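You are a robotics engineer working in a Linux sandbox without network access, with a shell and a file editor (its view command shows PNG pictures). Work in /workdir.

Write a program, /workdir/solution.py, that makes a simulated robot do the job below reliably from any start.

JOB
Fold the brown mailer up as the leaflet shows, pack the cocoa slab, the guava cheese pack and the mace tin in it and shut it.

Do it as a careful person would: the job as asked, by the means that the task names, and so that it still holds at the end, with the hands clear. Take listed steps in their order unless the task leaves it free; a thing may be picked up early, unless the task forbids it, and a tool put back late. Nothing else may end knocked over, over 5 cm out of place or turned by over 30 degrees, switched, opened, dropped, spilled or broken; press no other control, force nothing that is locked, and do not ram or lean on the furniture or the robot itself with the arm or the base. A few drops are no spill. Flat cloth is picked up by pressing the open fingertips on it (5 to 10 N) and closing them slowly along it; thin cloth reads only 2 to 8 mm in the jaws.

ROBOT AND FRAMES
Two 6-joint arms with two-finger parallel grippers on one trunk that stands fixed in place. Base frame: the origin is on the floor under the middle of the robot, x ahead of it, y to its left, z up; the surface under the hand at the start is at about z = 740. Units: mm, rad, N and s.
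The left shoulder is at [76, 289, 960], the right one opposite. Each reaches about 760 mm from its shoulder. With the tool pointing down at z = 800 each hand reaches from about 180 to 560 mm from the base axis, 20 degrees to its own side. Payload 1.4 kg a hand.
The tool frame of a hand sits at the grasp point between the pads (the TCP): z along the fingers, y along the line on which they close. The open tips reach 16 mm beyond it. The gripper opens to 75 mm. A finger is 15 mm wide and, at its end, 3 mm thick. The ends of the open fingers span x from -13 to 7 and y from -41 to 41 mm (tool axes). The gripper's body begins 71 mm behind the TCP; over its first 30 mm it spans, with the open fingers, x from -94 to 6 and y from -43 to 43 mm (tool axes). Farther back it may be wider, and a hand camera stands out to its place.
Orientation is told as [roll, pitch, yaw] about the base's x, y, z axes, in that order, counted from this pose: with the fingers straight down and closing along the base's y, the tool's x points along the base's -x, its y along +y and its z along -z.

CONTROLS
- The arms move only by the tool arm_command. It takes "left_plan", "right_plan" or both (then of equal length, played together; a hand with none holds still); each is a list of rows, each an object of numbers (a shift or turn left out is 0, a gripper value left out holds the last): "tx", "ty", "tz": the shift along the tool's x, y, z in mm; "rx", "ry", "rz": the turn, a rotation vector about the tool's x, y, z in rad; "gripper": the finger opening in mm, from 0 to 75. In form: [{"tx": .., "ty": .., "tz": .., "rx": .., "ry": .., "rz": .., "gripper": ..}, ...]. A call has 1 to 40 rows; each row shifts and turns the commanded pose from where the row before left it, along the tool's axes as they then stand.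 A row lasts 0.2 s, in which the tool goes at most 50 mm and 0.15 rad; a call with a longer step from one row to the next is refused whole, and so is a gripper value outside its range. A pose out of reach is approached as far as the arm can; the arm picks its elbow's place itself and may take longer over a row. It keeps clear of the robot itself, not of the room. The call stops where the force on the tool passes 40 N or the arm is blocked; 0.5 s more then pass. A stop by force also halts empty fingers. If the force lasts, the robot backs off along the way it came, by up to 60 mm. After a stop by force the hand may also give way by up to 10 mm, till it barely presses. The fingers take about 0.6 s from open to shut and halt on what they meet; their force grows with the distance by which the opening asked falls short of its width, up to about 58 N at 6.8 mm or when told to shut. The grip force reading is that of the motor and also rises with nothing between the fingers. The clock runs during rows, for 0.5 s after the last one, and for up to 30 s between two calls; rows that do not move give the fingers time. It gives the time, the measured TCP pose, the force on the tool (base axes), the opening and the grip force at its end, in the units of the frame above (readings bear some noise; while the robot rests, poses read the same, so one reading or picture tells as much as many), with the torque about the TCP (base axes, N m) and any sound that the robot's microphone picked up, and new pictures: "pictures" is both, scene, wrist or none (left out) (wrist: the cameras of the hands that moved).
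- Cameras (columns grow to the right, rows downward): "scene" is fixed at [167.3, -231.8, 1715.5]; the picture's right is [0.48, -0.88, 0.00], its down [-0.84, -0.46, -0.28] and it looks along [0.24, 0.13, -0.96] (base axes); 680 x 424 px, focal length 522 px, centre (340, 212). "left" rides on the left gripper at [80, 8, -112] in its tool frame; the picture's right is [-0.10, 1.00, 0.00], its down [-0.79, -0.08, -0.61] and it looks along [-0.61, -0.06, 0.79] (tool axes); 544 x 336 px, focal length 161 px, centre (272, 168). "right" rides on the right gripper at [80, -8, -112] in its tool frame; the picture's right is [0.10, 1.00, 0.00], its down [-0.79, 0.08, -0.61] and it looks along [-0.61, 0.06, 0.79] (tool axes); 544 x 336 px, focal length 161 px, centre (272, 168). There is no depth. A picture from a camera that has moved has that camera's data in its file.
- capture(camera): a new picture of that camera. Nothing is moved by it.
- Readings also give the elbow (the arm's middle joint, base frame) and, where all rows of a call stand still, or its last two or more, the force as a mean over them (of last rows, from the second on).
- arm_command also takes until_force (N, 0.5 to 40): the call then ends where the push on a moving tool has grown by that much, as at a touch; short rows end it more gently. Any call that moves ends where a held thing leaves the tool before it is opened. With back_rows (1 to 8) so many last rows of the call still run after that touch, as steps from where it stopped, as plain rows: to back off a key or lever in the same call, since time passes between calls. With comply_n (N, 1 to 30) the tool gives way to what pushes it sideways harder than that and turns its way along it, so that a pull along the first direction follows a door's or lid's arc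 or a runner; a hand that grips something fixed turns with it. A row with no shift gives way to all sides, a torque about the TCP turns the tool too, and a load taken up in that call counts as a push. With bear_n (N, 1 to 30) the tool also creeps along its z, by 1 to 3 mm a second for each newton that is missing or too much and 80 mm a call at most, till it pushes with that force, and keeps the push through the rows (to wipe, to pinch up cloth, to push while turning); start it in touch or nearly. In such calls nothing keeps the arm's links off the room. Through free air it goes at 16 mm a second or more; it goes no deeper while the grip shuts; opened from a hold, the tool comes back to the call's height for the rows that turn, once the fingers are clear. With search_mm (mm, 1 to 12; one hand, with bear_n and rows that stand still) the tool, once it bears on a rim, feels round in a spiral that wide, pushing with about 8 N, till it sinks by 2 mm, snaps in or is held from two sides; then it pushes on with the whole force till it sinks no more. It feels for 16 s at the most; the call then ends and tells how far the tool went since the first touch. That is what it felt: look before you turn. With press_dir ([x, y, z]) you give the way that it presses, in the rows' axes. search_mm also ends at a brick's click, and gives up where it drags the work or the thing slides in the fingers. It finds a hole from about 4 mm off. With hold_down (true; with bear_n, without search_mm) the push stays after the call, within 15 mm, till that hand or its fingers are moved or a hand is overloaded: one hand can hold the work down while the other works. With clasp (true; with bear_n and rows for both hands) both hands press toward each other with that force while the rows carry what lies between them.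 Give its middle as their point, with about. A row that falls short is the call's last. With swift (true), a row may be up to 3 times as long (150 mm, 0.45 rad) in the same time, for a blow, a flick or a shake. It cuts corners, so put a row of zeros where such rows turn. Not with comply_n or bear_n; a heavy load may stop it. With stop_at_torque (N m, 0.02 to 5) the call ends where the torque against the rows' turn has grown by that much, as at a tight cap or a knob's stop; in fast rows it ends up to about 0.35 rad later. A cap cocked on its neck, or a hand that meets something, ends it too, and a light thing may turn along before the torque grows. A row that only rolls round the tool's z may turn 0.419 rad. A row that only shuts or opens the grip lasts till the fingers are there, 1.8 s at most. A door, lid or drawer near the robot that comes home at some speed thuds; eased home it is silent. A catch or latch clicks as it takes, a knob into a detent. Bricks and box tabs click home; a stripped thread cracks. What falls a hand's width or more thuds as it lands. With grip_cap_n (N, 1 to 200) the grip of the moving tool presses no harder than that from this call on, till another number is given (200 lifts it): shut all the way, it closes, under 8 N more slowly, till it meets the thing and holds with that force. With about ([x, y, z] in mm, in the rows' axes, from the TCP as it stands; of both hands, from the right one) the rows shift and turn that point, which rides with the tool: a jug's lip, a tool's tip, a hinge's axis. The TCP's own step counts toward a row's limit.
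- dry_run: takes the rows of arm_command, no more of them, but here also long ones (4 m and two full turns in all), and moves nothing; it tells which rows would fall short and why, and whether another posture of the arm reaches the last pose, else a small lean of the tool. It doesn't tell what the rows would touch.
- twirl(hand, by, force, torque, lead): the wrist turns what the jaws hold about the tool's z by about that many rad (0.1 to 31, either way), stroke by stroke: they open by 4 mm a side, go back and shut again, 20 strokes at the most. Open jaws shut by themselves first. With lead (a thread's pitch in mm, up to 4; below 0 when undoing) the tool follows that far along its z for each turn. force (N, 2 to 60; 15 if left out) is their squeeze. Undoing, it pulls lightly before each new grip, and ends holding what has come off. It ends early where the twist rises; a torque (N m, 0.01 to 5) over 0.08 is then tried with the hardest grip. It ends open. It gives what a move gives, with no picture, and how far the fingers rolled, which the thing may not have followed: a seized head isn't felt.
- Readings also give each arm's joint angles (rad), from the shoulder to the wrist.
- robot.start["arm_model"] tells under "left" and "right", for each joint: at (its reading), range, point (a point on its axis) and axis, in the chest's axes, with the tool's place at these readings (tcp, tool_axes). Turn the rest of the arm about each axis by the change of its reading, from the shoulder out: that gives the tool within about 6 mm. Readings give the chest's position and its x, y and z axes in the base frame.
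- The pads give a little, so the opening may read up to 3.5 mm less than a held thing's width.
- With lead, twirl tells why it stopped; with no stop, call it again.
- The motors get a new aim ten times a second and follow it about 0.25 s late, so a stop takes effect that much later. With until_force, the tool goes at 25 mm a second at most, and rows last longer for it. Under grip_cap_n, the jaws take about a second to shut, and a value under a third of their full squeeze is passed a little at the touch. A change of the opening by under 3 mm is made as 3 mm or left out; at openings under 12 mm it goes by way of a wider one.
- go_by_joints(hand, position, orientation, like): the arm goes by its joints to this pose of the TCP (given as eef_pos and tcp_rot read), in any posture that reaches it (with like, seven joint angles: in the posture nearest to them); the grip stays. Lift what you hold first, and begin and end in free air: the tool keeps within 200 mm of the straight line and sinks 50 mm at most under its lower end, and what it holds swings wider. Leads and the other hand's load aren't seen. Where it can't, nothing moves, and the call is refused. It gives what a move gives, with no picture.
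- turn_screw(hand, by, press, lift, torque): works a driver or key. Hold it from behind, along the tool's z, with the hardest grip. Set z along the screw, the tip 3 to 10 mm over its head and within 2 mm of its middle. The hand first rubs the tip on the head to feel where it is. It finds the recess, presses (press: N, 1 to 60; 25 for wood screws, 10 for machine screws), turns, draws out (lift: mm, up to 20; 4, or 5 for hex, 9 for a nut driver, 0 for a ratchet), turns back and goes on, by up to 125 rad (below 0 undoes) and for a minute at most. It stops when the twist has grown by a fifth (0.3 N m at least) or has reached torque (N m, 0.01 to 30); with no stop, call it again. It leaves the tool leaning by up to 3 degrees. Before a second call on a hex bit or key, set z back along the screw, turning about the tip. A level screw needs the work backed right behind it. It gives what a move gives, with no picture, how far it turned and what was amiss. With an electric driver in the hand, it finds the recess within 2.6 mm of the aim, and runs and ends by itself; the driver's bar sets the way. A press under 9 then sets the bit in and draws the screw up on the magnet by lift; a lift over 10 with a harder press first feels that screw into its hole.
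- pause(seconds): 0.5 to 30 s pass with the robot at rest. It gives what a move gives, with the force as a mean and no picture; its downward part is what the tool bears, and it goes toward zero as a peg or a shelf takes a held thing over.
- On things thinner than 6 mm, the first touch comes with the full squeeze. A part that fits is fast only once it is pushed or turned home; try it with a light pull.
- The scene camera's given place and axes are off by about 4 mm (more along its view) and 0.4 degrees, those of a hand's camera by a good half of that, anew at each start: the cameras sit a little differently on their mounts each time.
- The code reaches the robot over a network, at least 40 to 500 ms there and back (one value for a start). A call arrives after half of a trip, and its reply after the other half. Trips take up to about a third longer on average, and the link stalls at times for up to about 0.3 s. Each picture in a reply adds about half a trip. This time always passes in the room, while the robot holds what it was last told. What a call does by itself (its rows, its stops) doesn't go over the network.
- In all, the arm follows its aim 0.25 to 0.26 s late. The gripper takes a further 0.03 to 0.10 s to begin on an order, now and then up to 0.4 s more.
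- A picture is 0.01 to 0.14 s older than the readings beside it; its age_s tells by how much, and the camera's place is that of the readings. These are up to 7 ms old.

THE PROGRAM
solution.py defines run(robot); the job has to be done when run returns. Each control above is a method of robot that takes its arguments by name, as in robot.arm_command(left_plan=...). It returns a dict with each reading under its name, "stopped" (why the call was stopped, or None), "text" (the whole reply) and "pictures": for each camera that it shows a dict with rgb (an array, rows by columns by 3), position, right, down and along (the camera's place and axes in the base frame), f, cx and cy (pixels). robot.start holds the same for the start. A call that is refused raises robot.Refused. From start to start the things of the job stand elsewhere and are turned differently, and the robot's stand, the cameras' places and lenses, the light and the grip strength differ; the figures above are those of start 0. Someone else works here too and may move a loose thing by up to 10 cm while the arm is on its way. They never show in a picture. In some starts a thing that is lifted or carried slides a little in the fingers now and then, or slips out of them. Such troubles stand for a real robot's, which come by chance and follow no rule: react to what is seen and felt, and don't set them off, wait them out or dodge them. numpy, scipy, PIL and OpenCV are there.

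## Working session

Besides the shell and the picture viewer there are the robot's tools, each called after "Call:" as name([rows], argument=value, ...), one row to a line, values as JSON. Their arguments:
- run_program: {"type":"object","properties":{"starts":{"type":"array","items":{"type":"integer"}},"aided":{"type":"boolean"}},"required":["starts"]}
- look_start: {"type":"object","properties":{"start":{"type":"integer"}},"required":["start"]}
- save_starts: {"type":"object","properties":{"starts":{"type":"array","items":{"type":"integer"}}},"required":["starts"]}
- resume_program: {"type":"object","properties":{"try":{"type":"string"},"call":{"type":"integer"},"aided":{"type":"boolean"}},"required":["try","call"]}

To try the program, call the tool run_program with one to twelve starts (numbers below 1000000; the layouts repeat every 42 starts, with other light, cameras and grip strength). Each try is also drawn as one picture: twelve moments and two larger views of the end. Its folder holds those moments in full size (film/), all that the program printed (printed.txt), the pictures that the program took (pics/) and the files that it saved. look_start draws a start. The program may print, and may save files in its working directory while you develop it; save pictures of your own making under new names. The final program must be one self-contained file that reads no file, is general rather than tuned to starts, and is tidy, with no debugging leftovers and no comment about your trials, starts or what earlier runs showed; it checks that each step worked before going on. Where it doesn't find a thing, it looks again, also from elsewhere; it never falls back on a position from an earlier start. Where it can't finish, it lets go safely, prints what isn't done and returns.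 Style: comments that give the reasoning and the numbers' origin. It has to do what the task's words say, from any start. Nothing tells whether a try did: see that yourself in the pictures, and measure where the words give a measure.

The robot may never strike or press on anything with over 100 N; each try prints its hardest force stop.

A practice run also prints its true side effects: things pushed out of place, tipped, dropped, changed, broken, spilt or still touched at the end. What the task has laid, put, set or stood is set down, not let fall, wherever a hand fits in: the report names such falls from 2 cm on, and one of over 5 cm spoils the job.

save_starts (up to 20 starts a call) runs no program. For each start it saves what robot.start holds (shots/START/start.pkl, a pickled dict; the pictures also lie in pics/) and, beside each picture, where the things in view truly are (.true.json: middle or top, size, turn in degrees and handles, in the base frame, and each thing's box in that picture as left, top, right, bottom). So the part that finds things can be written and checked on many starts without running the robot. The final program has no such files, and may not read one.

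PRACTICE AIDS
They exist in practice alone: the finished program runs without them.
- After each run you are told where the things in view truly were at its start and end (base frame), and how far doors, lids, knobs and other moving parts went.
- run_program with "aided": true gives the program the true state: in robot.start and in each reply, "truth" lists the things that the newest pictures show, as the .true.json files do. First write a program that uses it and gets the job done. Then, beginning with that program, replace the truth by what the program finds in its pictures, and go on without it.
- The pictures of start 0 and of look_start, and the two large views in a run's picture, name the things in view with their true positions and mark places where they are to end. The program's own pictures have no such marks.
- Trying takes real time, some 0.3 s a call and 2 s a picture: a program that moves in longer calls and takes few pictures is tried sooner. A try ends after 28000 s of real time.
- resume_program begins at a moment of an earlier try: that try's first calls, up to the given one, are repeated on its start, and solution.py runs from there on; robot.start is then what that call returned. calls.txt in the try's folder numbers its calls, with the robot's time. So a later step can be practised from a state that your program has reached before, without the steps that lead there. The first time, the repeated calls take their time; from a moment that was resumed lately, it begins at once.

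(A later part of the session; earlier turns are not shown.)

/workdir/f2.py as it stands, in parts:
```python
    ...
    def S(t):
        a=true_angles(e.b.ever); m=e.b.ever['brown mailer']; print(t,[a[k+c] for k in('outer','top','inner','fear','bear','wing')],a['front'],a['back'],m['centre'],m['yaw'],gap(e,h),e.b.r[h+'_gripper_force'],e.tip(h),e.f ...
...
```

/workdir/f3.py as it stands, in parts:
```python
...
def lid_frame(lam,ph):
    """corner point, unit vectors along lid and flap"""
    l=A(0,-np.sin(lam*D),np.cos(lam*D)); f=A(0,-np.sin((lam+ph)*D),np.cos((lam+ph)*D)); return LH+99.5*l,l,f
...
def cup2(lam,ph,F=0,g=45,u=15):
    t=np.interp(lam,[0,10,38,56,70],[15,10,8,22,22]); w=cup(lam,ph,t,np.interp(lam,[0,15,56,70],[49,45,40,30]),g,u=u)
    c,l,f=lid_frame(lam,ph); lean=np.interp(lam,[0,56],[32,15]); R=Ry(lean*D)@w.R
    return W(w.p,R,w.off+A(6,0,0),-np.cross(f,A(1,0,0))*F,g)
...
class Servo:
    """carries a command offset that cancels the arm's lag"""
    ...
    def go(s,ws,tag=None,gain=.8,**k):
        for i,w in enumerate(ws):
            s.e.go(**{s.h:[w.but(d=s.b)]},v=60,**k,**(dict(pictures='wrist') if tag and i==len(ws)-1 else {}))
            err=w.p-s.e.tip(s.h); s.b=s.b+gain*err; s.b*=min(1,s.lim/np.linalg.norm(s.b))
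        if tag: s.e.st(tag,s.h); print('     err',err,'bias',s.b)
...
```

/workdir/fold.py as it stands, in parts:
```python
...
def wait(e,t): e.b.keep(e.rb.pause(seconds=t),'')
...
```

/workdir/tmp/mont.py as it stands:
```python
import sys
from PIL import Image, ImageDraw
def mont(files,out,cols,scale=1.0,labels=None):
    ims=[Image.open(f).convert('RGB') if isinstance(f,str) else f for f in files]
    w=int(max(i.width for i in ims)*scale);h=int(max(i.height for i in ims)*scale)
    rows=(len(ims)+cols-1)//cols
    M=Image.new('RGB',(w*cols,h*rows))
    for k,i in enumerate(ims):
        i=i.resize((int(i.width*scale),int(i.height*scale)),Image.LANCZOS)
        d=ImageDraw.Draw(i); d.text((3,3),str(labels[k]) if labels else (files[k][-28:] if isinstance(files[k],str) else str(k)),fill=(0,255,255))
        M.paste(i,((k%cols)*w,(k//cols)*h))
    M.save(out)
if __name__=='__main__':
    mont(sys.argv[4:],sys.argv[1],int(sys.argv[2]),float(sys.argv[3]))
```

```bash
cd /workdir; cat lib.py; cat arm.py; cat vis.py
```

```text
import numpy as np, pickle, os
from scipy.spatial.transform import Rotation as Rot
R0=np.diag([-1.,1,-1]); D=np.pi/180
def rv(v): return Rot.from_rotvec(np.asarray(v,float)).as_matrix()
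def lg(R): return Rot.from_matrix(R).as_rotvec()
def Rz(a): return rv([0,0,a])
def Rx(a): return rv([a,0,0])
def Ry(a): return rv([0,a,0])
def rpy(r): return Rot.from_euler('xyz',r).as_matrix()@R0
def torpy(R): return Rot.from_matrix(R@R0).as_euler('xyz')
def A(*a): return np.array(a,float)
class Kin:
    def __init__(s,m,chest=(0,0,960)):
        k=[0,1,3,4,5,6]
        s.at=np.array(m['at'])[k]; s.rng=np.array(m['range'])[k]; s.pt=np.array(m['point'])[k]+chest
        s.ax=np.array(m['axis'])[k]; s.ax/=np.linalg.norm(s.ax,axis=1)[:,None]
        s.p=np.array(m['tcp'])+chest; U,_,V=np.linalg.svd(np.array(m['tool_axes']).T); s.R=U@V
        s.K=[np.array([[0,-a[2],a[1]],[a[2],0,-a[0]],[-a[1],a[0],0]]) for a in s.ax]
    def fk(s,q,full=False):
        R=np.eye(3); t=np.zeros(3); P=[];X=[]
        for i in range(6):
            P.append(R@s.pt[i]+t); X.append(R@s.ax[i])
            a=q[i]-s.at[i]; Q=np.eye(3)+np.sin(a)*s.K[i]+(1-np.cos(a))*s.K[i]@s.K[i]
            t=t+R@(s.pt[i]-Q@s.pt[i]); R=R@Q
        p=R@s.p+t
        return (p,R@s.R,np.array(P),np.array(X)) if full else (p,R@s.R)
    def jac(s,q):
        p,R,P,X=s.fk(q,True); return np.vstack([np.cross(X,p-P).T,X.T])
    def ik(s,p,R,q=None,n=40):
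        q=np.array(s.at if q is None else q)
        for _ in range(n):
            p0,Rr,P,X=s.fk(q,True); e=np.r_[p-p0,200*lg(R@Rr.T)]
            if np.linalg.norm(e)<.05: break
            J=np.vstack([np.cross(X,p0-P).T,200*X.T])
            dq=np.linalg.solve(J.T@J+20*np.eye(6),J.T@e); dq*=min(1,.4/np.abs(dq).max())
            q=np.clip(q+dq,s.rng[:,0],s.rng[:,1])
        return q,np.linalg.norm(e)
class Bot:
    def __init__(s,robot,cmd=None):
        s.rb=robot; s.r=robot.start; s.log=[]; s.n=0; s.pics={}
        s.cmd=cmd or {h:s.pose(h) for h in('left','right')}
        s.f=open('log.txt','w'); s.keep(s.r,'start')
    def say(s,*a): print(*a,file=s.f); s.f.flush()
    def pose(s,h): return np.array(s.r[h+'_eef_pos']),rpy(s.r[h+'_tcp_rot'])
    def keep(s,r,tag):
        if 'left_eef_pos' in r: s.r=r
        s.pics.update(r.get('pictures') or {})
        if 'truth' in r: s.truth={t['name'].replace('brown mailer ',''):t for t in r['truth']}; s.ever={**getattr(s,'ever',{}),**s.truth}
        d=dict(r); d['tag']=tag; d['cmd']={h:(v[0].copy(),v[1].copy()) for h,v in s.cmd.items()}; d['state']=s.r if 'left_eef_pos' not in r else None
        if d['state']: d['state']={k:v for k,v in d['state'].items() if k!='pictures'}
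        with open('log.pkl','ab') as f: pickle.dump(d,f)
        s.n+=1
    def move(s,left=None,right=None,v=120,w=.6,tag='',**kw):
        """left/right: lists of (p,R[,grip]) waypoints of equal length"""
        W={h:x for h,x in(('left',left),('right',right)) if x is not None}
        W={h:(x if isinstance(x,list) else [x]) for h,x in W.items()}
        cur=dict(s.cmd); rows={h:[] for h in W}; poses={h:[] for h in W}
        for k in range(len(next(iter(W.values())))):
            n=1
            for h in W:
                p,R=W[h][k][:2]
                n=max(n,int(np.ceil(np.linalg.norm(p-cur[h][0])/(v*.2)-1e-6)),int(np.ceil(np.linalg.norm(lg(cur[h][1].T@R))/(w*.2)-1e-6)))
            for h in W:
                p,R=W[h][k][:2]; p0,Ra=cur[h]; r=lg(Ra.T@R)/n; d=(p-p0)/n
                for i in range(n):
                    t=Ra.T@d; row=dict(zip(('tx','ty','tz','rx','ry','rz'),map(float,np.r_[t,r])))
                    if len(W[h][k])>2 and W[h][k][2] is not None and i==0: row['gripper']=float(W[h][k][2])
                    Ra=Ra@rv(r); rows[h].append(row); poses[h].append((p0+d*(i+1),Ra))
                cur[h]=(np.array(p,float),R)
        N=len(next(iter(rows.values()))); pics=kw.pop('pictures',None)
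        for i in range(0,N,40):
            k=dict(kw)
            if pics and i+40>=N: k['pictures']=pics
            r=s.rb.arm_command(**{h+'_plan':rows[h][i:i+40] for h in W},**k)
            for h in W: s.cmd[h]=poses[h][min(i+40,N)-1]
            s.keep(r,tag)
            s.say(f"#{s.n-1} t={r['time_s']} {tag}",*[f"{h[0]}: p={r[h+'_eef_pos']} e={np.round(s.cmd[h][0]-r[h+'_eef_pos'],1).tolist()} F={r[h+'_force']} g={r[h+'_finger_gap']}" for h in W],r['stopped'] or '',{k:v for k,v in r.items() if 'sound' in k or 'short' in k} or '')
            for h in W:
                if r['stopped'] or any(k.startswith(h+' hand') for k in r): s.cmd[h]=s.pose(h); print('RESYNC',tag,h,r['stopped'],[(k,v) for k,v in r.items() if k.startswith(h+' hand')])
            if r['stopped']: s.cmd={h:s.pose(h) for h in s.cmd}; break
        return r
    def cap(s,c,tag=''):
        r=s.rb.capture(camera=c); s.keep(r,tag); return r['pictures'][c]
    def angles(s): return ' '.join(f"{''.join(w[0] for w in n.split()) if ' ' in n else n}={t['now']:.0f}" for n,t in sorted(s.truth.items()) if 'now' in t)
def load(d):
    L=[]
    with open(d+'/log.pkl','rb') as f:
        while True:
            try: L.append(pickle.load(f))
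            except EOFError: return L
from vis import *
from scipy.optimize import least_squares
KP=A(80,80,80,12,12,12)
PRIOR=np.r_[.02,.015,.02,.05,.04,.04, 12,5,5, 2,2,2.5, .005,.005,.005, .003,.003]
class Arm:
    def __init__(s,h,start):
        s.h=h; s.s=1 if h=='left' else -1; s.K=Kin(start['arm_model'][h]); s.x=np.zeros(17)
        c=Cam.of(start['pictures'][h]); s.cam0=c; s.mR=rpy(start[h+'_tcp_rot']).T@c.R; s.mp=A(80,8*s.s,-112)
        s.q=s.K.at.copy(); s.trim=np.zeros(3)
    def read(s,r): return np.array(r[s.h+'_eef_pos']),rpy(r[s.h+'_tcp_rot']),np.array(r[s.h+'_joint angles'])[[0,1,3,4,5,6]]
    def dq(s,q,x=None):
        x=s.x if x is None else x
        p,R,P,X=s.K.fk(q,True); c=p+R@A(-44,0,-110); d=x[:6].copy()
        for i in(3,4): d[i]+=(.007+x[12+i])*X[i]@np.cross((c-P[i])/1000,A(0,0,-10))
        return d
    def true(s,rd,x=None):
        x=s.x if x is None else x; p,R,q=rd
        p0,Ra=s.K.fk(q); p1,Rb=s.K.fk(q+s.dq(q,x)); dR=Rb@Ra.T
        return p1+dR@(p-p0)+x[6:9]+s.trim,dR@R
    def cam(s,rd,x=None):
        x=s.x if x is None else x; p,R=s.true(rd,x)
        return s.cam0.moved(p+R@(s.mp+x[9:12]),R@s.mR@rv(x[12:15]))
    def tool_of(s,cam):
        R=cam.R@(s.mR@rv(s.x[12:15])).T; return cam.p-R@(s.mp+s.x[9:12]),R
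    def solve(s,p,R,F=None,off=(0,0,16),q0=None):
        """command that puts the true tool at (p,R), pushing with F at tool point off"""
        if F is not None: F=np.asarray(F,float); p=p+.55*(F-R[:,2]*(F@R[:,2]))
        q,e=s.K.ik(p-s.x[6:9]-s.trim,R,s.q if q0 is None else q0)
        qc=q-s.dq(q)
        if F is not None:
            F=np.asarray(F,float); qc=qc+s.K.jac(q).T@np.r_[F,np.cross(R@A(*off),F)]/1000/KP
        m=min((qc-s.K.rng[:,0]).min(),(s.K.rng[:,1]-qc).min(),qc[2]-.12)
        return s.K.fk(qc),q,e,m
    def tips(s,rgb,gap):
        c=s.cam0.moved(s.mp,s.mR); out=[]
        for y in([-1,1] if gap>20 else [0]):
            P=A(6,y*(gap/2+1.7),16); a=apex(rgb,c.px(P))
            if a is not None: out.append((P,a))
        return out
    def calibrate(s,views,tips):
        """views: (reading, measured camera, information matrix)"""
        Ws=[]
        for rd,c,H in views:
            t=c.R@s.mR.T@(A(0,0,-20)-s.mp); G=np.eye(6); G[:3,3:]=-.01*np.cross(np.eye(3),t)
            C=G@np.linalg.inv(H/10)@G.T+np.diag(A(.8,.8,.7,.35,.35,.3)**2); Ws.append(np.linalg.inv(np.linalg.cholesky(C)))
        t0=s.mR.T@(A(0,0,-20)-s.mp)
        def res(x):
            r=[x/PRIOR]
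            for (rd,c,H),W in zip(views,Ws):
                m=s.cam(rd,x); r.append(W@np.r_[c.p+c.R@t0-m.p-m.R@t0,100*lg(c.R@m.R.T)])
            c=s.cam0.moved(s.mp+x[9:12],s.mR@rv(x[12:15]))
            for P,a in tips: r.append((c.px(P)-a)/(.15*np.sqrt(len(tips))))
            return np.concatenate(r)
        f=least_squares(res,s.x,loss='soft_l1',f_scale=2,x_scale=PRIOR,max_nfev=15); s.x=f.x; return f
import numpy as np, cv2
from lib import *
TH=2.8; TABLE=740.
def mir(p): return [(-u,v) for u,v in p][::-1]
def sym(p): return p+mir(p)
EAR=[(79.8,55),(127.7,55.5),(127.7,99.5),(100,114),(79.8,114.5)]
# name: parent, hinge point, axis, polygon (counter-clockwise)
PAN={'base':(None,(0,0),(1,0),sym([(83.3,-51.5),(83.3,51.5)])),
 'front':('base',(0,-51.5),(-1,0),sym([(0.01,-106.5),(7.5,-109.5),(11,-117.5),(79.8,-117.5),(79.8,-51.5)])),
 'back':('base',(0,51.5),(1,0),sym([(79.8,51.5),(79.8,116.5)])),
 'lid':('back',(0,116.5),(1,0),sym([(72,116.5),(72,216)])),
 'flap':('lid',(0,216),(1,0),sym([(68.5,216),(68.5,256),(63.5,268),(53,274.7)]))}
for s,n in((1,'R'),(-1,'L')):
    f=(lambda p:p) if s>0 else mir
    PAN['fear'+n]=('front',(79.8*s,0),(0,-s),f([(u,-v) for u,v in EAR][::-1]))
    PAN['bear'+n]=('back',(79.8*s,0),(0,-s),f(EAR))
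    PAN['outer'+n]=('base',(83.3*s,0),(0,-s),f([(83.3,-53),(148.3,-53),(148.3,53),(83.3,53)]))
    PAN['top'+n]=('outer'+n,(148.3*s,0),(0,-s),f([(148.3,-49),(155,-49),(155,49),(148.3,49)]))
    PAN['inner'+n]=('top'+n,(155*s,0),(0,-s),f([(155,-49),(219,-45),(219,45),(155,49)]))
    PAN['wing'+n]=('lid',(72*s,0),(0,-s),f([(72,118),(90,124),(105,134),(118,147),(128,160),(128,190.3),(72,207.5)]))
NAMES=list(PAN)
TRUTH={'front':'front wall','back':'back wall','lid':'lid','flap':'tuck flap'}
for n,w in(('R','right'),('L','left')):
    TRUTH.update({'fear'+n:w+' front ear','bear'+n:w+' back ear','outer'+n:w+' outer wall','top'+n:w+' wall top','inner'+n:w+' inner wall','wing'+n:w+' lid wing'})
def frames(ang):
    """flat (u,v,w) -> mailer frame (z=0 table); w=0 is the card's middle"""
    T={}
    for n,(par,h,ax,_) in PAN.items():
        if par is None: T[n]=(np.eye(3),A(0,0,TH/2)); continue
        Q=rv(A(*ax,0)*ang.get(n,0)*D); h=A(*h,0); R,t=T[par]
        T[n]=(R@Q,t+R@(h-Q@h))
    return T
def inside(p):
    return any(cv2.pointPolygonTest(np.array(v[3],'f4'),(float(p[0]),float(p[1])),False)>=0 for v in PAN.values())
def outline(step=5):
    P=[];N=[];I=[]
    for k,(n,v) in enumerate(PAN.items()):
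        poly=np.array(v[3],float)
        for a,b in zip(poly,np.roll(poly,-1,0)):
            L=np.linalg.norm(b-a)
            if L<9: continue
            d=(b-a)/L; nn=A(d[1],-d[0]); m=int(L//step)
            for t in np.linspace(3,L-3,m):
                p=a+d*t
                if not any(inside(p+nn*e) for e in(1,4,7)): P.append(p);N.append(nn);I.append(k)
    return np.c_[P,np.zeros(len(P))],np.c_[N,np.zeros(len(P))],np.array(I)
OP,ON,OI=outline()
class Cam:
    def __init__(s,p,R,f,cx,cy): s.p,s.R,s.f,s.c=p,R,f,A(cx-.5,cy-.5)
    @staticmethod
    def of(pic):
        U,_,V=np.linalg.svd(np.array([pic['right'],pic['down'],pic['along']]).T)
        return Cam(np.array(pic['position']),U@V,pic['f'],pic['cx'],pic['cy'])
    def moved(s,p,R): return Cam(p,R,s.f,*(s.c+.5))
    def px(s,P):
        W=(P-s.p)@s.R; return W[...,:2]/np.maximum(W[...,2:],1e-3)*s.f+s.c
    def ray(s,x):
        x=np.asarray(x,float); return np.concatenate([(x-s.c)/s.f,np.ones(x.shape[:-1]+(1,))],-1)@s.R.T
    def onz(s,x,z):
        d=s.ray(x); return s.p+d*((z-s.p[2])/d[...,2:])
def feat(rgb):
    L=np.log(rgb.astype('f4')+10)
    return cv2.GaussianBlur(.5*(L[...,1]+L[...,2]),(0,0),.6)+2*cv2.GaussianBlur(L[...,1]-L[...,0],(0,0),.8)
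def samp(F,x): return cv2.remap(F,x[...,0].astype('f4'),x[...,1].astype('f4'),cv2.INTER_LINEAR,borderMode=cv2.BORDER_CONSTANT,borderValue=float('nan'))
def darkmask(rgb):
    g=rgb.max(-1); d=(g<.42*np.percentile(g,70)).astype('u1')
    d=cv2.morphologyEx(d,cv2.MORPH_OPEN,np.ones((4,4)))
    return cv2.dilate(d,np.ones((5,5)))>0
def find_edges(F,cam,Rb,tb,rad,ang={}):
    T=frames(ang); Rs=np.array([Rb@T[n][0] for n in NAMES])[OI]; ts=np.array([Rb@T[n][1]+tb for n in NAMES])[OI]
    P=np.einsum('nij,nj->ni',Rs,OP)+ts; N=np.einsum('nij,nj->ni',Rs,ON); Z=Rs[:,:,2]
    sees=((cam.p-P)*N).sum(1)>0
    P=P+(np.where(sees,-TH/2,TH/2)*np.sign(((cam.p-P)*Z).sum(1)))[:,None]*Z
    x=cam.px(P); Tn=np.cross(Z,N); t=cam.px(P+Tn)-x; t/=np.linalg.norm(t,axis=1)[:,None]+1e-9
    n=np.c_[t[:,1],-t[:,0]]; n*=np.sign(((cam.px(P+N)-x)*n).sum(1))[:,None]
    w=3; o=np.arange(-rad-w,rad+w+.1,.5)
    V=np.mean([samp(F,x[:,None]+o[None,:,None]*n[:,None]+k*t[:,None]) for k in(-1,0,1)],0)
    k=np.r_[-np.ones(2*w),0,np.ones(2*w)]*np.exp(-np.abs(np.arange(-2*w,2*w+1))/4); k/=k[k>0].sum()
    G=np.lib.stride_tricks.sliding_window_view(V,len(k),1)@k; oo=o[2*w:-2*w]
    G=np.nan_to_num(G,nan=-1); j=np.argmax(np.minimum(G,1.)*np.exp(-.25*(oo/rad)**2)+.01*G,1); i=np.arange(len(j))
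    ok=(j>0)&(j<len(oo)-1); j=np.clip(j,1,len(oo)-2); a,b,c=G[i,j-1],G[i,j],G[i,j+1]
    ok&=(b>.1)&(a>0)&(c>0)&((P-cam.p)@cam.R[:,2]>30)
    d=oo[j]+.5*np.clip(.5*(a-c)/np.minimum(a-2*b+c,-1e-6),-1,1)
    return (P-tb)@Rb,x+d[:,None]*n,n,ok
def fit_cam(rgb,cam,Rb,tb,rads=(20,14,10,6,4,3,2),ang={}):
    F=feat(rgb); F[darkmask(rgb)]=np.nan; z=np.zeros(6); c0=cam
    mk=lambda z: c0.moved(c0.p+z[:3],rv(z[3:]*.01)@c0.R); pri=1/A(15,15,15,8,8,8)
    for rad in rads:
        P,x,n,ok=find_edges(F,mk(z),Rb,tb,rad,ang); P,x,n=P[ok],x[ok],n[ok]; Pw=P@Rb.T+tb
        res=lambda z:((mk(z).px(Pw)-x)*n).sum(1)
        for it in range(6):
            r=res(z); J=np.stack([(res(z+e*.01)-r)/.01 for e in np.eye(6)],1); s=max(.6,rad*.5*.75**it)
            w=1/(1+(r/s)**2)**2/s**2
            H=J.T@(J*w[:,None])+np.diag(pri**2); z=z-np.linalg.solve(H,J.T@(w*r)+pri**2*z)
    r=res(z); g=abs(r)<1.5
    return mk(z),dict(P=P[g],x=x[g],n=n[g],r=r[g],H=H,z=z)
def draw(rgb,cam,Rb,tb,ang={},sc=2,col=(0,255,255)):
    im=cv2.resize(rgb,None,fx=sc,fy=sc,interpolation=cv2.INTER_CUBIC); T=frames(ang)
    for n,v in PAN.items():
        p=np.array(v[3],float); p=np.concatenate([np.linspace(a,b,6) for a,b in zip(p,np.roll(p,-1,0))])
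        P=(np.c_[p,np.full(len(p),TH/2)]@T[n][0].T+T[n][1])@Rb.T+tb
        ok=(P-cam.p)@cam.R[:,2]>15; x=((cam.px(P)+.5)*sc-.5)*8
        for k in range(len(p)-1):
            if ok[k] and ok[k+1]: cv2.line(im,tuple(x[k].astype(int)),tuple(x[k+1].astype(int)),col,1,cv2.LINE_AA,3)
    return im
def true_pose(truth):
    """planar pose of the mailer from the rounded truth entries"""
    T={t['name'].replace('brown mailer ',''):t for t in truth} if isinstance(truth,list) else truth
    m=T['brown mailer']; return m['centre'][0],m['centre'][1],m['yaw']*D
def true_angles(T): return {k:T[v]['now'] for k,v in TRUTH.items() if v in T}

def apex(rgb,x,r=11):
    x0,y0=np.round(x).astype(int)-r; g=rgb[y0:y0+2*r+1,x0:x0+2*r+1].astype('f4').mean(-1)
    g=cv2.resize(g,None,fx=4,fy=4,interpolation=cv2.INTER_CUBIC); bg=np.median(g[:20]); fg=np.percentile(g[-20:],10)
    if fg>.55*bg: return None
    n,lab=cv2.connectedComponents((g<(bg+fg)/2).astype('u1')); k=np.bincount(lab[-1],minlength=2)[1:].argmax()+1
    ys,xs=np.nonzero(lab==k)
    if len(ys)<50 or ys.min()<4: return None
    top=ys<ys.min()+8
    if np.ptp(xs[top])>32: return None
    return (A(xs[top].mean(),ys.min())+.5)/4-.5+[x0,y0]
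```

```bash
cd /workdir; cat runs/071_start34/calls.txt | tail -40; cat runs/071_start34/printed.txt; ls runs/071_start34/pics; cat tmp/from.txt; cat tmp/last.sh
```

```text
245 607.9 s arm_command
246 609.6 s arm_command
247 611.7 s arm_command
248 613.8 s arm_command
249 615.3 s arm_command
250 616.9 s pause
251 620.0 s arm_command
252 621.4 s arm_command
253 625.1 s arm_command
254 626.3 s arm_command
255 628.7 s arm_command
256 630.4 s arm_command
257 634.6 s arm_command
258 638.5 s arm_command
259 651.2 s pause
260 654.6 s arm_command
261 657.2 s arm_command
262 658.3 s arm_command
263 659.3 s arm_command
264 660.5 s arm_command
265 661.5 s arm_command
266 662.6 s arm_command
267 663.6 s arm_command
268 664.4 s arm_command
269 665.2 s arm_command
270 666.1 s arm_command
271 667.1 s arm_command
272 668.1 s arm_command
273 669.2 s arm_command
274 670.0 s arm_command
275 670.9 s arm_command
276 671.7 s arm_command
277 672.5 s arm_command
278 674.0 s arm_command
279 675.6 s arm_command
280 686.3 s pause
281 688.5 s arm_command
282 709.1 s pause
283 709.2 s capture
284 709.4 s capture
75 front=90 back=91 lid=13 flap=61 topR=79 innerR=100 wingR=96 outerL=90 topL=90 innerL=90 wingL=95 | [386, 0, 741] -90  r[ 15.6  -9.1 174.1]F[-1.7 -0.  -4.9]
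     err [-0.6 -1.1 -3.2] bias [-2.1 -6.2 -6. ]
116 front=90 back=91 lid=22 flap=115 outerR=90 topR=79 innerR=100 wingR=96 topL=90 innerL=90 wingL=95 | [386, 0, 741] -90  r[ 16.6 -15.3 128.8]F[-1.6  1.2 -4.9]
     err [-1.6  5.1  4.3] bias [-5.1  3.2 -2.5]
l40 front=90 back=91 lid=28 flap=128 outerR=90 topR=79 innerR=100 wingR=95 topL=90 innerL=90 wingL=95 | [386, 0, 741] -90  r[ 12.5 -21.2 106.1]F[-1.7 -1.6 -5.4]
     err [ 2.5 -9.6 -1.2] bias [ -1.6 -13.7  -8.4]
l50 front=90 back=91 lid=44 flap=123 outerR=90 topR=79 innerR=100 wingR=95 topL=90 innerL=90 wingL=95 | [381, 0, 741] -92  r[ 11.8 -38.3  91. ]F[-0.6 -2.1 -4.4]
     err [3.2 2.3 0.1] bias [  3.7 -16.5  -8.6]
l60 front=90 back=91 lid=53 flap=121 fearR=90 outerR=90 topR=79 innerR=100 wingR=95 topL=90 wingL=95 | [381, 0, 741] -92  r[ 13.8 -41.1  80.9]F[-0.5 -0.8 -5.7]
     err [ 1.2  2.4 -1.7] bias [  6.8 -12.1 -10.2]
l66 front=90 back=91 lid=58 flap=119 outerR=90 topR=79 innerR=100 wingR=95 topL=90 innerL=90 wingL=95 | [381, 0, 741] -92  r[ 13.7 -44.1  76.5]F[-0.8  0.2 -7.2]
     err [ 1.3  1.5 -2.4] bias [  7.8 -10.9 -12.1]
open front=90 back=91 lid=57 flap=92 outerR=90 topR=79 innerR=100 wingR=95 topL=90 innerL=90 wingL=95 | [379, 0, 741] -92  r[15.9  0.2 92.3]F[-0.5 -2.3 -2.8]
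home front=90 back=91 lid=84 flap=61 outerR=90 topR=79 innerR=100 wingR=95 topL=90 innerL=90 wingL=95 | [377, 0, 741] -92  r[17.7 -8.7 69.7]F[-0.9  0.1 -8.7]
None
free front=90 back=91 lid=52 flap=63 outerR=90 topR=79 innerR=100 wingR=95 topL=90 innerL=90 wingL=95 | [377, 0, 741] -92 
later front=90 back=91 lid=52 flap=63 outerR=90 topR=79 innerR=100 wingR=95 outerL=90 topL=90 innerL=90 wingL=95 | [377, 0, 741] -92 
320_right.json
320_right.png
320_scene.json
320_scene.png
321_right.json
321_right.png
325_right.json
325_right.png
328_right.json
328_right.png
332_right.json
332_right.png
334_right.json
334_right.png
336_right.json
336_right.png
337_right.json
337_right.png
338_right.json
338_right.png
339_right.json
339_right.png
341_right.json
341_right.png
344_right.json
344_right.png
345_scene.json
345_scene.png
#!/bin/bash
# usage: last.sh N COLS SCALE [glob]
cd /workdir; d=$(ls -d runs/* | sort -t/ -k2 -n | tail -1); echo $d; python3 tmp/mont.py tmp/m.png $2 $3 $(ls $d/pics/*${4}.png | tail -$1)cat: tmp/from.txt: No such file or directory
```

```bash
cd /workdir; python3 tmp/mont.py tmp/m.png 3 0.6 runs/071_start34/pics/{328,332,334,336,337,338,339,341,344}_right.png; cat fold.py; cat f2.py
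```

```text
from ex import *
HN={1:'right',-1:'left'}
def ang(e,n): return true_angles(e.b.ever).get(n,0)
def gap(e,h): return e.b.r[h+'_finger_gap']
def park(e,*ss,**k):
    e.go(**{HN[s]:W((200*s,-10,140),ori((-.3*s,0,-1),(s,-.5,0)),g=None) for s in ss},v=200,**k)
def rock(e,h,P,out,cam,tilt,g0=75,F=15,cap=12,gmin=54,high=25,t0=2.5,lean=0):
    k=Rocker(e,h,out,cam,lean); k.land(P,high=high,F=F,g=g0,t=t0)
    k.go([k.w(t0,g0-2,F,0)]*4,grip_cap_n=cap); o=[gap(e,h)]; t=t0
    for t1 in(-10,-22,tilt):
        if gap(e,h)<gmin: break
        t=t1; k.go([k.w(t,gap(e,h),F)],w=.5); o.append(gap(e,h))
    e.st(f'rock {o}')
    if gap(e,h)>=gmin: e.b.keep(e.rb.pause(seconds=2),'')
    g=gap(e,h); k.go([k.w(t*.5,g,F),k.w(t*.45,g,3,75),k.w(t*.45,g,0,75),k.w(t*.4,g,0,dz=10),k.w(t*.2,75,0,dz=high+15)],w=.6,pictures='wrist'); e.relocate()
    e.st('  rest')
def inner(e):
    for s in(1,-1):
        park(e,-s)
        for i in range(4):
            rock(e,HN[s],(150*s,-25,2.8),(s,0,0),(0,-1,0),-48)
            if ang(e,'inner'+'RL'[s<0])>10: break
HOLD=W((-138,0,2.8),ori((.7,0,-1),(0,-1,0)),g=0)
def front(e):
    park(e,1); e.go(left=[HOLD.but(d=(0,0,60))]*4,grip_cap_n=200,v=200); hold(e,'left',HOLD,22)
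    for i in range(6):
        th=ang(e,'front'); d=np.clip(69-66*np.cos(th*D),3,32)
        rock(e,'right',(35,-51.5+d,2.8),(0,-1,0),(1,0,0),-32,gmin=54 if th<9 else 25,F=15,high=25 if th<9 else 15)
        if ang(e,'front')>45: break
def wait(e,t): e.b.keep(e.rb.pause(seconds=t),'')
def front_push(e,top=152):
    out=A(0,-1,0); H=A(24,-51.5,1.4)
    def at(a,r=None,F=0,g=75):
        d,n=arc(out,a); R,o=pad(out,np.interp(a,[0,45],[16,22]),(1,0,0),75)
        return W(H+d*(r or np.interp(a,[4,22,45,90,150],[62,57,52,52,54])),R@Ry(-22*D),A(*o)+A(6,0,0),n*F,g)
    e.go(right=[at(3,76).but(d=(0,0,40))],v=150,grip_cap_n=200); e.go(right=[at(3,76),at(4)],v=50)
    def sweep(a0,a1,F0=0,F1=0):
        n=int(abs(a1-a0)/10)+2; e.go(right=[at(a,F=F) for a,F in zip(np.linspace(a0,a1,n),np.linspace(F0,F1,n))],v=60,pictures='wrist')
    sweep(4,45,0,3); e.st('45','right'); sweep(45,100,3,4.5); e.st('100','right'); sweep(100,135,4.5,6); e.st('135','right','left'); sweep(135,top,6,14); e.st('top','right','left')
    wait(e,25); e.st('held'); sweep(top,80,3,0); e.go(right=at(75).but(d=(0,-5,50)),pictures='wrist'); e.st('front done'); e.relocate()
def wing_rock(e):
    for i in range(3):
        rock(e,'right',(75,175,2.8),(1,0,0),(0,-1,0),-38,g0=70,F=15,cap=12,gmin=46,high=60 if i==0 else 25,lean=28)
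        if ang(e,'wingR')>10: break
def back_rock(e):
    for i in range(4):
        rock(e,'right',(94,54,2.8),(0,1,0),(1,0,0),-35,g0=64,F=14,cap=10,high=70 if i==0 else 25)
        if ang(e,'back')>5: break

HF=W((-25,28,2.8),ori((.7,0,-1),(0,-1,0)),g=0)
HB=W((-25,-20,2.8),ori((.3,0,-1),(-1,0,0)),(6,0,16),g=0)
def unhold(e,h,w,high=60):
    p,R,F,off=e.at[h]; e.go(**{h:[w,w.but(d=(0,0,high))]},v=120)
def side(el,s=1,yaw=0): return ori((-s*np.cos(el*D),np.sin(yaw*D),-np.sin(el*D)),(0,-1,0))
def back_at(th,F=0):
    d,n=arc((0,1,0),th); r=np.interp(th,[30,50,95,120],[112,84,80,57]); u=np.interp(th,[30,45,90,120],[80,62,60,45])
    return W(A(u,51.5,1.4)+d*r-n*np.interp(th,[30,90,150],[4,1.5,3]),side(np.interp(th,[30,80,115],[17,17,45])),(6,0,16),n*F,0)
def sweep(e,h,at,a0,a1,F0=0,F1=0,**k):
    n=int(abs(a1-a0)/10)+2; e.go(**{h:[at(a,F) for a,F in zip(np.linspace(a0,a1,n),np.linspace(F0,F1,n))]},v=60,**k)
FAR=W((-137,0,2.8),ori((.7,0,-1),(0,-1,0)),g=0)
def back_fold(e,top=150):
    w=W((145,165,3.5),side(35),(6,0,16),g=0)
    e.go(right=[w.but(p=(170,90,110)),w.but(d=(0,0,30))],v=150,grip_cap_n=200); align(e,'right'); e.go(right=[w,w.but(p=(95,165,3.5))],v=50,pictures='wrist'); e.st('under','right')
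    sweep(e,'right',back_at,30,50,.5,1.5,pictures='wrist'); e.st('50','right'); sweep(e,'right',back_at,50,95,1.5,2.6,pictures='wrist'); e.st('95','right','left')
    wait(e,12); sweep(e,'right',back_at,95,48,2,0); unhold(e,'left',HB,80); e.b.cap('left'); e.st('rest'); e.relocate(); hold(e,'left',FAR,32,80)
    sweep(e,'right',back_at,50,100,0,2.6,pictures='wrist'); e.st('100','right'); sweep(e,'right',back_at,100,135,2.6,5,pictures='wrist'); e.st('135','right');  sweep(e,'right',back_at,135,top,5,13,pictures='both'); e.st('top','right','left')
    wait(e,20); e.st('held'); sweep(e,'right',back_at,top,85,4,0); e.go(right=[back_at(80),back_at(80).but(d=(100,0,20))],pictures='both'); e.st('back done'); e.relocate()
def mirror(w,s):
    if s>0: return w
    M=np.diag([-1.,1,1]); Y=np.diag([1.,-1,1]); return W(M@w.p,M@w.R@Y,Y@w.off,M@w.F,w.g)
def inward(el,yaw=0): return ori((-np.cos(el*D),np.sin(yaw*D),-np.sin(el*D)),(1,0,0))
def aim(el,yaw,roll):
    el,yaw,roll=el*D,yaw*D,roll*D; return ori((-np.cos(el)*np.cos(yaw),np.cos(el)*np.sin(yaw),-np.sin(el)),(0,0,-1))@Rz(roll)
EARS={1:A((-20,40,0,80),(40,45,10,80),(70,40,20,80),(100,35,30,80),(125,32,45,80),(150,30,50,80)),
 -1:A((-20,50,30,110),(10,50,40,90),(40,45,40,80),(70,40,50,60),(100,35,50,40),(125,35,40,30),(150,40,20,20))}
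def ear_at(t,ph,F=0,a=39,z=13):
    """t=-1 front, +1 back"""
    d=A(np.cos(ph*D),-t*np.sin(ph*D),0); n=A(-np.sin(ph*D),-t*np.cos(ph*D),0); p=A(79.8,53*t,z)+d*a-n*6
    return W(p,aim(*[np.interp(ph,EARS[t][:,0],EARS[t][:,k]) for k in(1,2,3)]),(0,0,16),n*F,0)
def ear(e,s,t,top=150):
    h=HN[s]; G=lambda x,**k: e.go(**{h:[mirror(w,s) for w in x]},**k); a0=-30 if t>0 else -45
    at=lambda a,F=0:mirror(ear_at(t,a,F),s)
    w=ear_at(t,a0); G([w.but(d=(50,0,45))],v=150,pictures='wrist'); align(e,h); G([w.but(d=(20,0,12)),w],v=80)
    for a,b,F0,F1 in((a0,15,0,1),(15,50,1,1.8),(50,95,1.8,2.5),(95,top,2.5,3.5)):
        sweep(e,h,at,a,b,F0,F1,pictures='wrist'); e.st(f'ear{t} {b}',h)
    wait(e,15); sweep(e,h,at,top,70,2,0); G([ear_at(t,70).but(d=(60,0,45))],v=120,pictures='both'); e.st('rest')
def fork(u,z,t,lean,g,F=(0,0,0),finger=1,v=-4,gc=None):
    """closing in the u-z plane; (u,z) = tip of the upper/inner finger (finger=1), of the outer one (-1) or the middle (0)"""
    R=ori((-np.sin(t*D),0,-np.cos(t*D)),(0,-1,0)); sg=np.sign(R[:,1]@A(-np.cos(t*D),0,np.sin(t*D)))
    return W((u,v,z),R@Ry(-lean*D),(6,sg*finger*g/2,16),F,g if gc is None else gc)
GAP=19; LEAN=42
def vec(a): return A(np.cos(a*D),0,np.sin(a*D))
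def lift_at(a,F=0):
    r=np.interp(a,[2,20,50,94],[104,106,84,78]); p=A(83.3,0,1.4)+r*vec(a)
    return fork(p[0],p[2],np.interp(a,[2,30,94],[52,55,45]),np.interp(a,[5,50],[0,LEAN]),np.interp(a,[32,68],[0,32]),vec(a+np.interp(a,[20,94],[110,128]))*F)
def turn_at(b,F=0):
    """inner tip on a circle about the top hinge, b degrees from the outward horizontal"""
    p=A(83.3,0,66.4)+np.interp(b,[113,220],[14,19])*vec(b)
    return fork(p[0],p[2],np.interp(b,[170,220],[45,0]),LEAN,np.interp(b,[160,220],[32,GAP]),vec(b+np.interp(b,[113,220],[112,85]))*F)
def down_at(z,g,F=0,gc=None,t=0): return fork(85.5+(66-z)*np.tan(-t*D),z,t,LEAN,g,(0,0,-F),finger=-1,gc=gc)
FLOOR=mirror(W((55,4,2.8),aim(46,-10,-33),g=0),-1)
def roll(e,s):
    h=HN[s]; M=lambda w:mirror(w,s); bias=np.zeros(3); G=lambda x,**k: e.go(**{h:[M(w.but(d=bias)) for w in x]},**k); c='RL'[s<0]
    def S(t):
        a=true_angles(e.b.ever); print(t,[a[k+c] for k in('outer','top','inner','fear','bear','wing')],a['back'],gap(e,h),e.b.r[h+'_gripper_force'],e.tip(h),e.force(h),[l for l in e.b.r['text'].split('\n') if 'click' in l or 'sound' in l],e.b.r['stopped'] or '')
    def fix(w,d): bias[:]+=d*(d@(w.p-e.tip(h)*A(s,1,1)))
    w=lift_at(2); G([w.but(d=(55,0,50))],v=150,pictures='wrist',grip_cap_n=200); align(e,h); G([w.but(d=(50,0,3)),w],v=60)
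    for a,b,F0,F1 in((2,68,0,1.5),(68,94,1.5,2)):
        n=14; G([lift_at(x,F) for x,F in zip(np.linspace(a,b,n),np.linspace(F0,F1,n))],v=60,pictures='wrist'); S(f'lift {b}'); fix(lift_at(b),vec(b+30))
    G([turn_at(113,2.5)],pictures='wrist'); S('set'); fix(turn_at(113),vec(135))
    for a,b,F in((113,135,6),(135,160,7),(160,180,7),(180,200,6),(200,220,5)):
        G([turn_at(x,F) for x in np.linspace(a,b,4)],v=40,pictures='wrist'); S(f'turn {b}'); bias*=.5
    bias*=0
    G([down_at(42,GAP,3)]*2,v=30,pictures='wrist'); S('down42')
    G([down_at(28,GAP,2,t=-4)]*2,v=30,pictures='wrist'); S('down28')
    G([down_at(28,g,1,0,t=-4) for g in(17,14,11,10,10,10,10,10,10)],v=30,pictures='wrist',grip_cap_n=20); S('squeezed')
def tap(e):
    out=A(0,-1,0); R=pad(out,22,(1,0,0),75)[0]@Ry(-22*D)
    def at(a,F=0): d,n=arc(out,a); return W(A(50,-51.5,1.4)+d*52-n*4,R,(6,0,16),n*F,0)
    e.go(right=[at(60).but(d=(30,0,50)),at(60)],v=120); sweep(e,'right',at,60,96,0,2,pictures='wrist'); e.st('tapF','right'); wait(e,2)
    e.go(right=[at(75),at(75).but(d=(60,0,50))],pictures='wrist'); e.st('rest')
    w=back_at(55); e.go(right=[W((180,40,100),side(30),g=0),w.but(d=(100,0,10)),w],v=120); sweep(e,'right',back_at,55,97,0,1.5,pictures='wrist'); e.st('tapB','right'); wait(e,2)
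    e.go(right=[back_at(75),back_at(75).but(d=(110,0,10))],pictures='wrist'); e.st('rest')
def lid_pinch(th,wing,a=8,r=58,g=60,el=25):
    d,n=arc((0,1,0),th); o=A(np.cos(wing*D),0,0)+n*np.sin(wing*D)
    return W(A(72,51.5,1.4)+(65+r)*d+o*a,ori(-o*np.cos(el*D)-d*np.sin(el*D),-d),(0,0,16),g=g)
def flatten(e,th):
    w=lid_pinch(th,10); e.go(right=[w.but(d=(90,-10,30)),w],v=100,grip_cap_n=200)
    e.go(right=[lid_pinch(th,10,g=0)]*6,grip_cap_n=15,pictures='wrist'); e.st('pinched','right')
    e.go(right=[lid_pinch(88,10,g=0),lid_pinch(90,-35,g=0)],v=40,pictures='wrist'); e.st('twisted','right'); wait(e,5)
    e.go(right=[lid_pinch(95,-5,g=0)]*2,v=40,pictures='wrist'); e.st('upright','right')
    w=lid_pinch(91,-5,g=40); e.go(right=[lid_pinch(93,-5,g=40)]*3+[w,w.but(d=(90,5,30))],v=100,pictures='both'); e.st('rest')
from fold import *
import opt
def _hit(w,g,side,an):
    P,T=opt.cloud(w,g,side); k=(T=='body')|(T=='wrist')|(T=='cam'); d,who=opt.dists(P[k][::2],an)
    return (NAMES+['table'])[who[d.argmin()]]+'/'+T[k][::2][d.argmin()] if d.min()<1.5 else None
CHECK[0]=_hit
def turned(w,Q,o): o=A(*o); return W(o+Q@(w.p-o),Q@w.R,w.off,w.F,w.g)
PT=50; HB=HB.but(p=(-25,-15,2.8))
PINCH=W((-45,-51.5,42),ori((np.sin(PT*D),0,-np.cos(PT*D)),(-1,0,-1)),g=0)
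FH=(0,-51.5,1.4)
def pinch_front(e,th=90):
    w=turned(PINCH,Rx((90-th)*D),FH); back=-w.R[:,2]
    e.go(left=[w.but(d=back*50+A(0,0,25),g=50)],v=150,grip_cap_n=200); align(e,'left')
    e.go(left=[w.but(g=50)],v=80); e.go(left=[w]*6,grip_cap_n=20); e.go(left=[PINCH]*2,pictures='wrist'); e.st('pinched','left'); print(gap(e,'left'))
def unpinch(e):
    w=PINCH.but(g=40); e.go(left=[PINCH,w,w,w,w.but(d=-w.R[:,2]*60+A(0,0,20))],v=120)
def back2(th,F=0):
    d,n=arc((0,1,0),th); r=np.interp(th,[40,92,120],[172,165,57]); u=np.interp(th,[15,45,90,120],[35,40,45,45])
    return W(A(u,51.5,1.4)+d*r-n*np.interp(th,[15,45,90,150],[22,11,1.5,3]),side(np.interp(th,[15,30,80,115],[25,18,17,45])),(6,0,16),n*F,0)
def front2(e):
    park(e,-1)
    for i in range(4):
        rock(e,'right',(35,-48.5,2.8),(0,-1,0),(1,0,0),-32,F=15)
        if ang(e,'front')>8: break
    e.go(left=[HF.but(d=(0,0,60))]*4,grip_cap_n=200,v=200); hold(e,'left',HF,28); front_push(e); unhold(e,'left',HF,70)
def tilt(a): return turned(PINCH,Ry(-a*D),(-128,0,0))
def back_fold2(e,top=150):
    w=W((30,226,4),side(36),(6,0,16),g=0)
    e.go(right=[w.but(p=(190,90,110)),w.but(d=(100,-5,35))],v=150,grip_cap_n=200); align(e,'right')
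    e.go(left=[tilt(7),tilt(14)],v=60,pictures='both'); e.st('tilted','left')
    e.go(right=[w.but(d=(70,0,0)),w],v=80,pictures='wrist'); e.st('under','right')
    e.go(left=[tilt(14),tilt(7),tilt(0)],right=[back2(15)],v=60); unpinch(e); e.b.cap('left'); e.b.cap('right'); e.st('let down'); e.relocate(); assert ang(e,'back')>3 or e.b.ever['brown mailer']['tilt']
def back_fold3(e,top=150):
    e.go(left=[HB.but(d=(0,0,80))]*3,grip_cap_n=200,v=200); hold(e,'left',HB,22,80)
    for a,b,F0,F1 in((15,50,.5,1.1),(50,92,1.1,1.2)):
        sweep(e,'right',back2,a,b,F0,F1,pictures='wrist'); e.st(f'back {b}','right')
    wait(e,6); sweep(e,'right',back2,92,55,1,.5); unhold(e,'left',HB,80); e.b.cap('left'); e.st('rest'); e.relocate(); hold(e,'left',FAR,26,80)
    for a,b,F0,F1 in((55,95,.5,1.5),(95,135,1.5,5),(135,top,5,13)):
        sweep(e,'right',back2,a,b,F0,F1,pictures='wrist'); e.st(f'back {b}','right')
    wait(e,20); sweep(e,'right',back_at,top,85,4,0); e.go(right=[back_at(80),back_at(80).but(d=(100,0,20))],pictures='both'); e.st('back done'); e.relocate()

V=5
def lift2(a,F=0):
    r=np.interp(a,[2,20,50,94],[104,106,100,100]); p=A(83.3,0,1.4)+r*vec(a)
    return fork(p[0],p[2],np.interp(a,[2,30,94],[55,55,45]),np.interp(a,[5,50],[0,LEAN]),np.interp(a,[32,80],[0,45]),vec(a+90)*F,v=V)
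def turn2(b,F=0):
    p=A(83.3,0,66.4)+np.interp(b,[100,145],[35,36])*vec(b)
    return fork(p[0],p[2],45,LEAN,45,vec(b+90)*F,v=V)
def swing(t,z=55,g=45,F=(0,0,0),gc=None): return fork(85.5,z,t,LEAN,g,F,finger=-1,v=V,gc=gc)
def roll2(e,s,skip=False):
    h=HN[s]; G=lambda x,**k: e.go(**{h:[mirror(w,s) for w in x]},**k); c='RL'[s<0]
    def S(t):
        a=true_angles(e.b.ever); m=e.b.ever['brown mailer']; print(t,[a[k+c] for k in('outer','top','inner','fear','bear','wing')],a['front'],a['back'],m['centre'],m['yaw'],gap(e,h),e.b.r[h+'_gripper_force'],e.tip(h),e.force(h),[l for l in e.b.r['text'].split('\n') if 'click' in l or 'sound' in l],e.b.r['stopped'] or '')
    for a,b,F0,F1 in((3,60,0,1.2),(60,94,1.2,1.4))*(not skip):
        n=10; G([lift2(x,F) for x,F in zip(np.linspace(a,b,n),np.linspace(F0,F1,n))],v=60,pictures='wrist'); S(f'lift {b}')
    if not skip: G([turn2(x,3) for x in(105,118,132,145)],v=40,pictures='wrist'); S('turn145')
    if s<0:
        w=GRIP.but(g=26); e.go(right=[GRIP,w,w,w,w.but(d=(0,0,60)),w.but(d=(90,0,70))],v=150)
    G([swing(30,F=(-2,0,-2.5)),swing(20,F=(-1,0,-3))],v=40,pictures='wrist'); S('t20')
    G([swing(10,F=(0,0,-3)),swing(0,F=(0,0,-3))],v=40,pictures='wrist'); S('t0')
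    G([swing(0,38,F=(0,0,-2.5)),swing(0,15,F=(0,0,-2))],v=40,pictures='wrist'); S('down')
    for cap in(25,35,40):
        G([swing(0,16,g,gc=0) for g in(40,33,26,20,15,11,10,10,10,10)],v=60,pictures='wrist',grip_cap_n=cap); S('squeezed')
        if gap(e,h)<10:
            for F in(8,13,17):
                r=G([swing(0,20,9,(0,0,-F),0)]*3,pictures='wrist',grip_cap_n=10); S(F)
                if r.get('heard'): break
            if r.get('heard'): break
        G([swing(0,17,g,gc=30) for g in(15,25,30)],v=60,pictures='wrist'); S('open')
    G([swing(0,20,g,gc=22) for g in(15,20,22,22)],v=60,pictures='wrist'); S('open')
def under_side(e):
    w=lift2(2); e.go(right=[w.but(d=(65,0,50))],v=150,pictures='wrist'); align(e,'right'); e.go(left=[tilt(5),tilt(11)],v=60,pictures='both'); e.st('tilted')
    e.go(right=[w.but(d=(50,0,0)),w.but(d=(-8,0,0))],v=80); e.go(left=[tilt(5),tilt(0),PINCH.but(F=(0,0,-8))],v=60,pictures='both'); e.st('down'); e.relocate()

def shift(e,x,y,yaw):
    e.B=Rz(yaw*D); e.c=A(x,y,TABLE); e.go(left=[PINCH]*2,v=60,w=.3,pictures='both'); e.st('shifted','left'); e.relocate()

def clear_of(e,s,w):
    """swing round the outside of the lid wing to pose w"""
    h=HN[s]; p=e.tip(h)*A(s,1,1); R=mirror(W(p,e.B.T@e.at[h][1]),s).R
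    e.go(**{h:[mirror(x,s) for x in(W((max(p[0],200),p[1],max(p[2],60)),R),w.but(p=(200,w.p[1],max(w.p[2],50))))]},v=200)

def tap_back(e):
    w=back_at(50).but(d=(-10,0,0)); clear_of(e,1,w); e.go(right=[w],v=120); sweep(e,'right',lambda a,F:back_at(a,F).but(d=(-10,0,0)),50,97,0,1.5,pictures='wrist'); e.st('tapB','right'); wait(e,2)
    e.go(right=[back_at(70),back_at(70).but(d=(140,0,10))],pictures='wrist'); e.st('rest')

GRIP=swing(0,30,9,gc=0)
def second(e):
    unpinch(e); e.go(left=[W((-200,-40,110),mirror(ear_at(-1,-45),-1).R,g=0)],v=200,grip_cap_n=200)
    e.go(right=[GRIP]*6,grip_cap_n=20); e.go(right=[GRIP.but(F=(0,0,-8))]*2,pictures='wrist'); e.st('gripped','right'); e.relocate()
    ear(e,-1,-1,145); clear_of(e,-1,ear_at(1,-30)); ear(e,-1,1,150); clear_of(e,-1,lift2(2))
    w=mirror(lift2(2),-1); T=lambda a:turned(GRIP,Ry(a*D),(84.7,0,0))
    e.go(left=[w.but(d=(-65,0,50))],v=150,pictures='wrist'); align(e,'left'); e.go(right=[T(3),T(7)],v=60,pictures='both'); e.st('tilted')
    e.go(left=[w.but(d=(-50,0,0)),w.but(d=(8,0,0))],v=80); e.go(right=[T(3),GRIP,GRIP.but(F=(0,0,-8))],v=60,pictures='both'); e.st('down'); e.relocate()
    roll2(e,-1)
```

View /workdir/tmp/m.png

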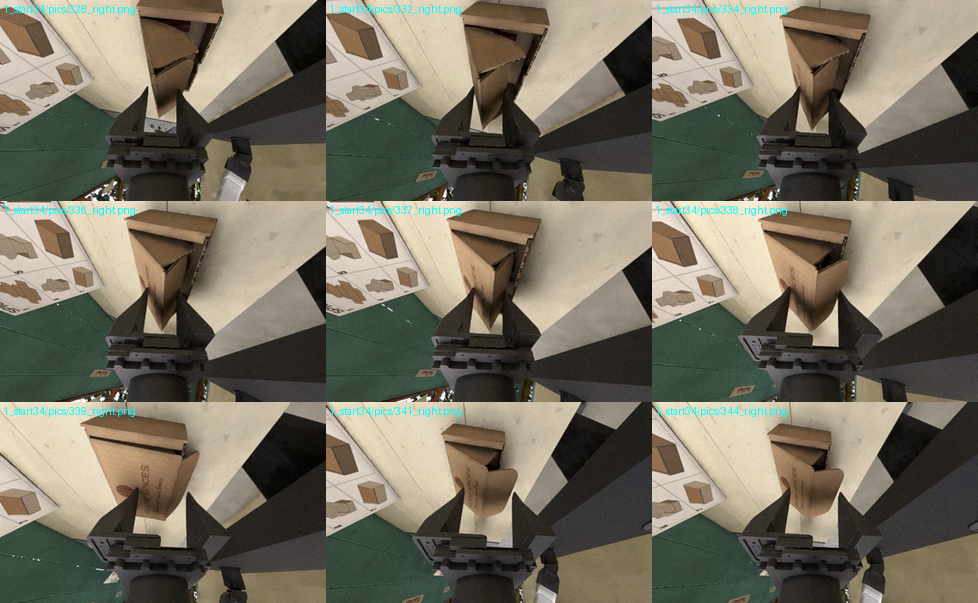

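```bash
cd /workdir; cat >> f3.py <<'E'
def rear(lam,s,t,g,F=0,u=15):
    """rear fingertip on the lid, s from its front corner"""
    c,l,f=lid_frame(lam,0); n=np.cross(l,A(1,0,0)); R=Ry(15*D)@ori((0,np.sin(t*D),-np.cos(t*D)),(1,0,0))
    return W(c-l*s+n*1.4+A(u,0,0),R,(6,np.sign(R[1,1])*g/2,16),(0,0,-F),g)
def tuck(e):
    G=lambda x,**k:e.go(right=x,pictures='wrist',**k); w=cup2(0,32)
    G([w.but(d=(90,-10,25)),w.but(d=(0,-8,12))],v=120,grip_cap_n=200); S=Servo(e,'right')
    f=lambda l,p,F:cup2(l,p).but(F=F)
    S.go([f(0,38,(0,0,0)),f(3,50,(0,0,-1)),f(6,62,(0,0,-2)),f(9,75,(0,0,-2.5))],'75')
    S.go([f(12,90,(0,0,-3)),f(14,104,(0,0,-3)),f(16,116,(0,0,-3))],'116')
    S.go([f(l,116,(0,0,-3)) for l in(22,28,34,40)],'l40')
    S.go([f(l,116,(0,0,-3)) for l in(45,50)],'l50')
    S.go([rear(53,44,20,45,3),rear(58,46,18,45,3)],'r58')
    S.go([rear(63,47,16,45,3),rear(67,48,14,45,3)],'r67')
    S.go([rear(71,50,12,52,3)],'r71')
    S.go([rear(74,46,10,62,3)],'r74')
    S.go([rear(78,40,8,75,4),rear(83,35,5,75,5)],'r83')
    S.go([rear(88,30,2,75,7)],'r88'); print(e.b.r.get('heard'))
    S.go([rear(90,30,2,75,12)],'r90'); print(e.b.r.get('heard')); wait(e,10); e.st('held')
    w=rear(90,30,2,75); G([w,w.but(d=(30,0,70))],v=80); e.st('free'); wait(e,20); e.b.cap('right'); e.b.cap('scene'); e.st('later')
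E
python3 - <<'E'
import sys; sys.path.insert(0,'/workdir')
from f3 import *
for a in((53,44,20,45),(67,48,14,45),(71,50,12,52),(78,40,8,75)):
    w=rear(*a); print(w.p, w.p-2*w.R@(w.off*A(0,1,0)))
w=cup2(50,116); print(w.p, w.p-2*w.R@(w.off*A(0,1,0)))
E
```

```text
[ 15.    8.  100.9] [ 11.  -34.3  86.1]
[15.   4.6 87.8] [ 12.2 -39.   77.3]
[15.   5.2 83.8] [ 12.2 -45.7  73.4]
[15.  -6.4 80.1] [ 12.3 -80.7  70.1]
[ 15.  -35.9  91.2] [ 18.9   7.  104. ]
```

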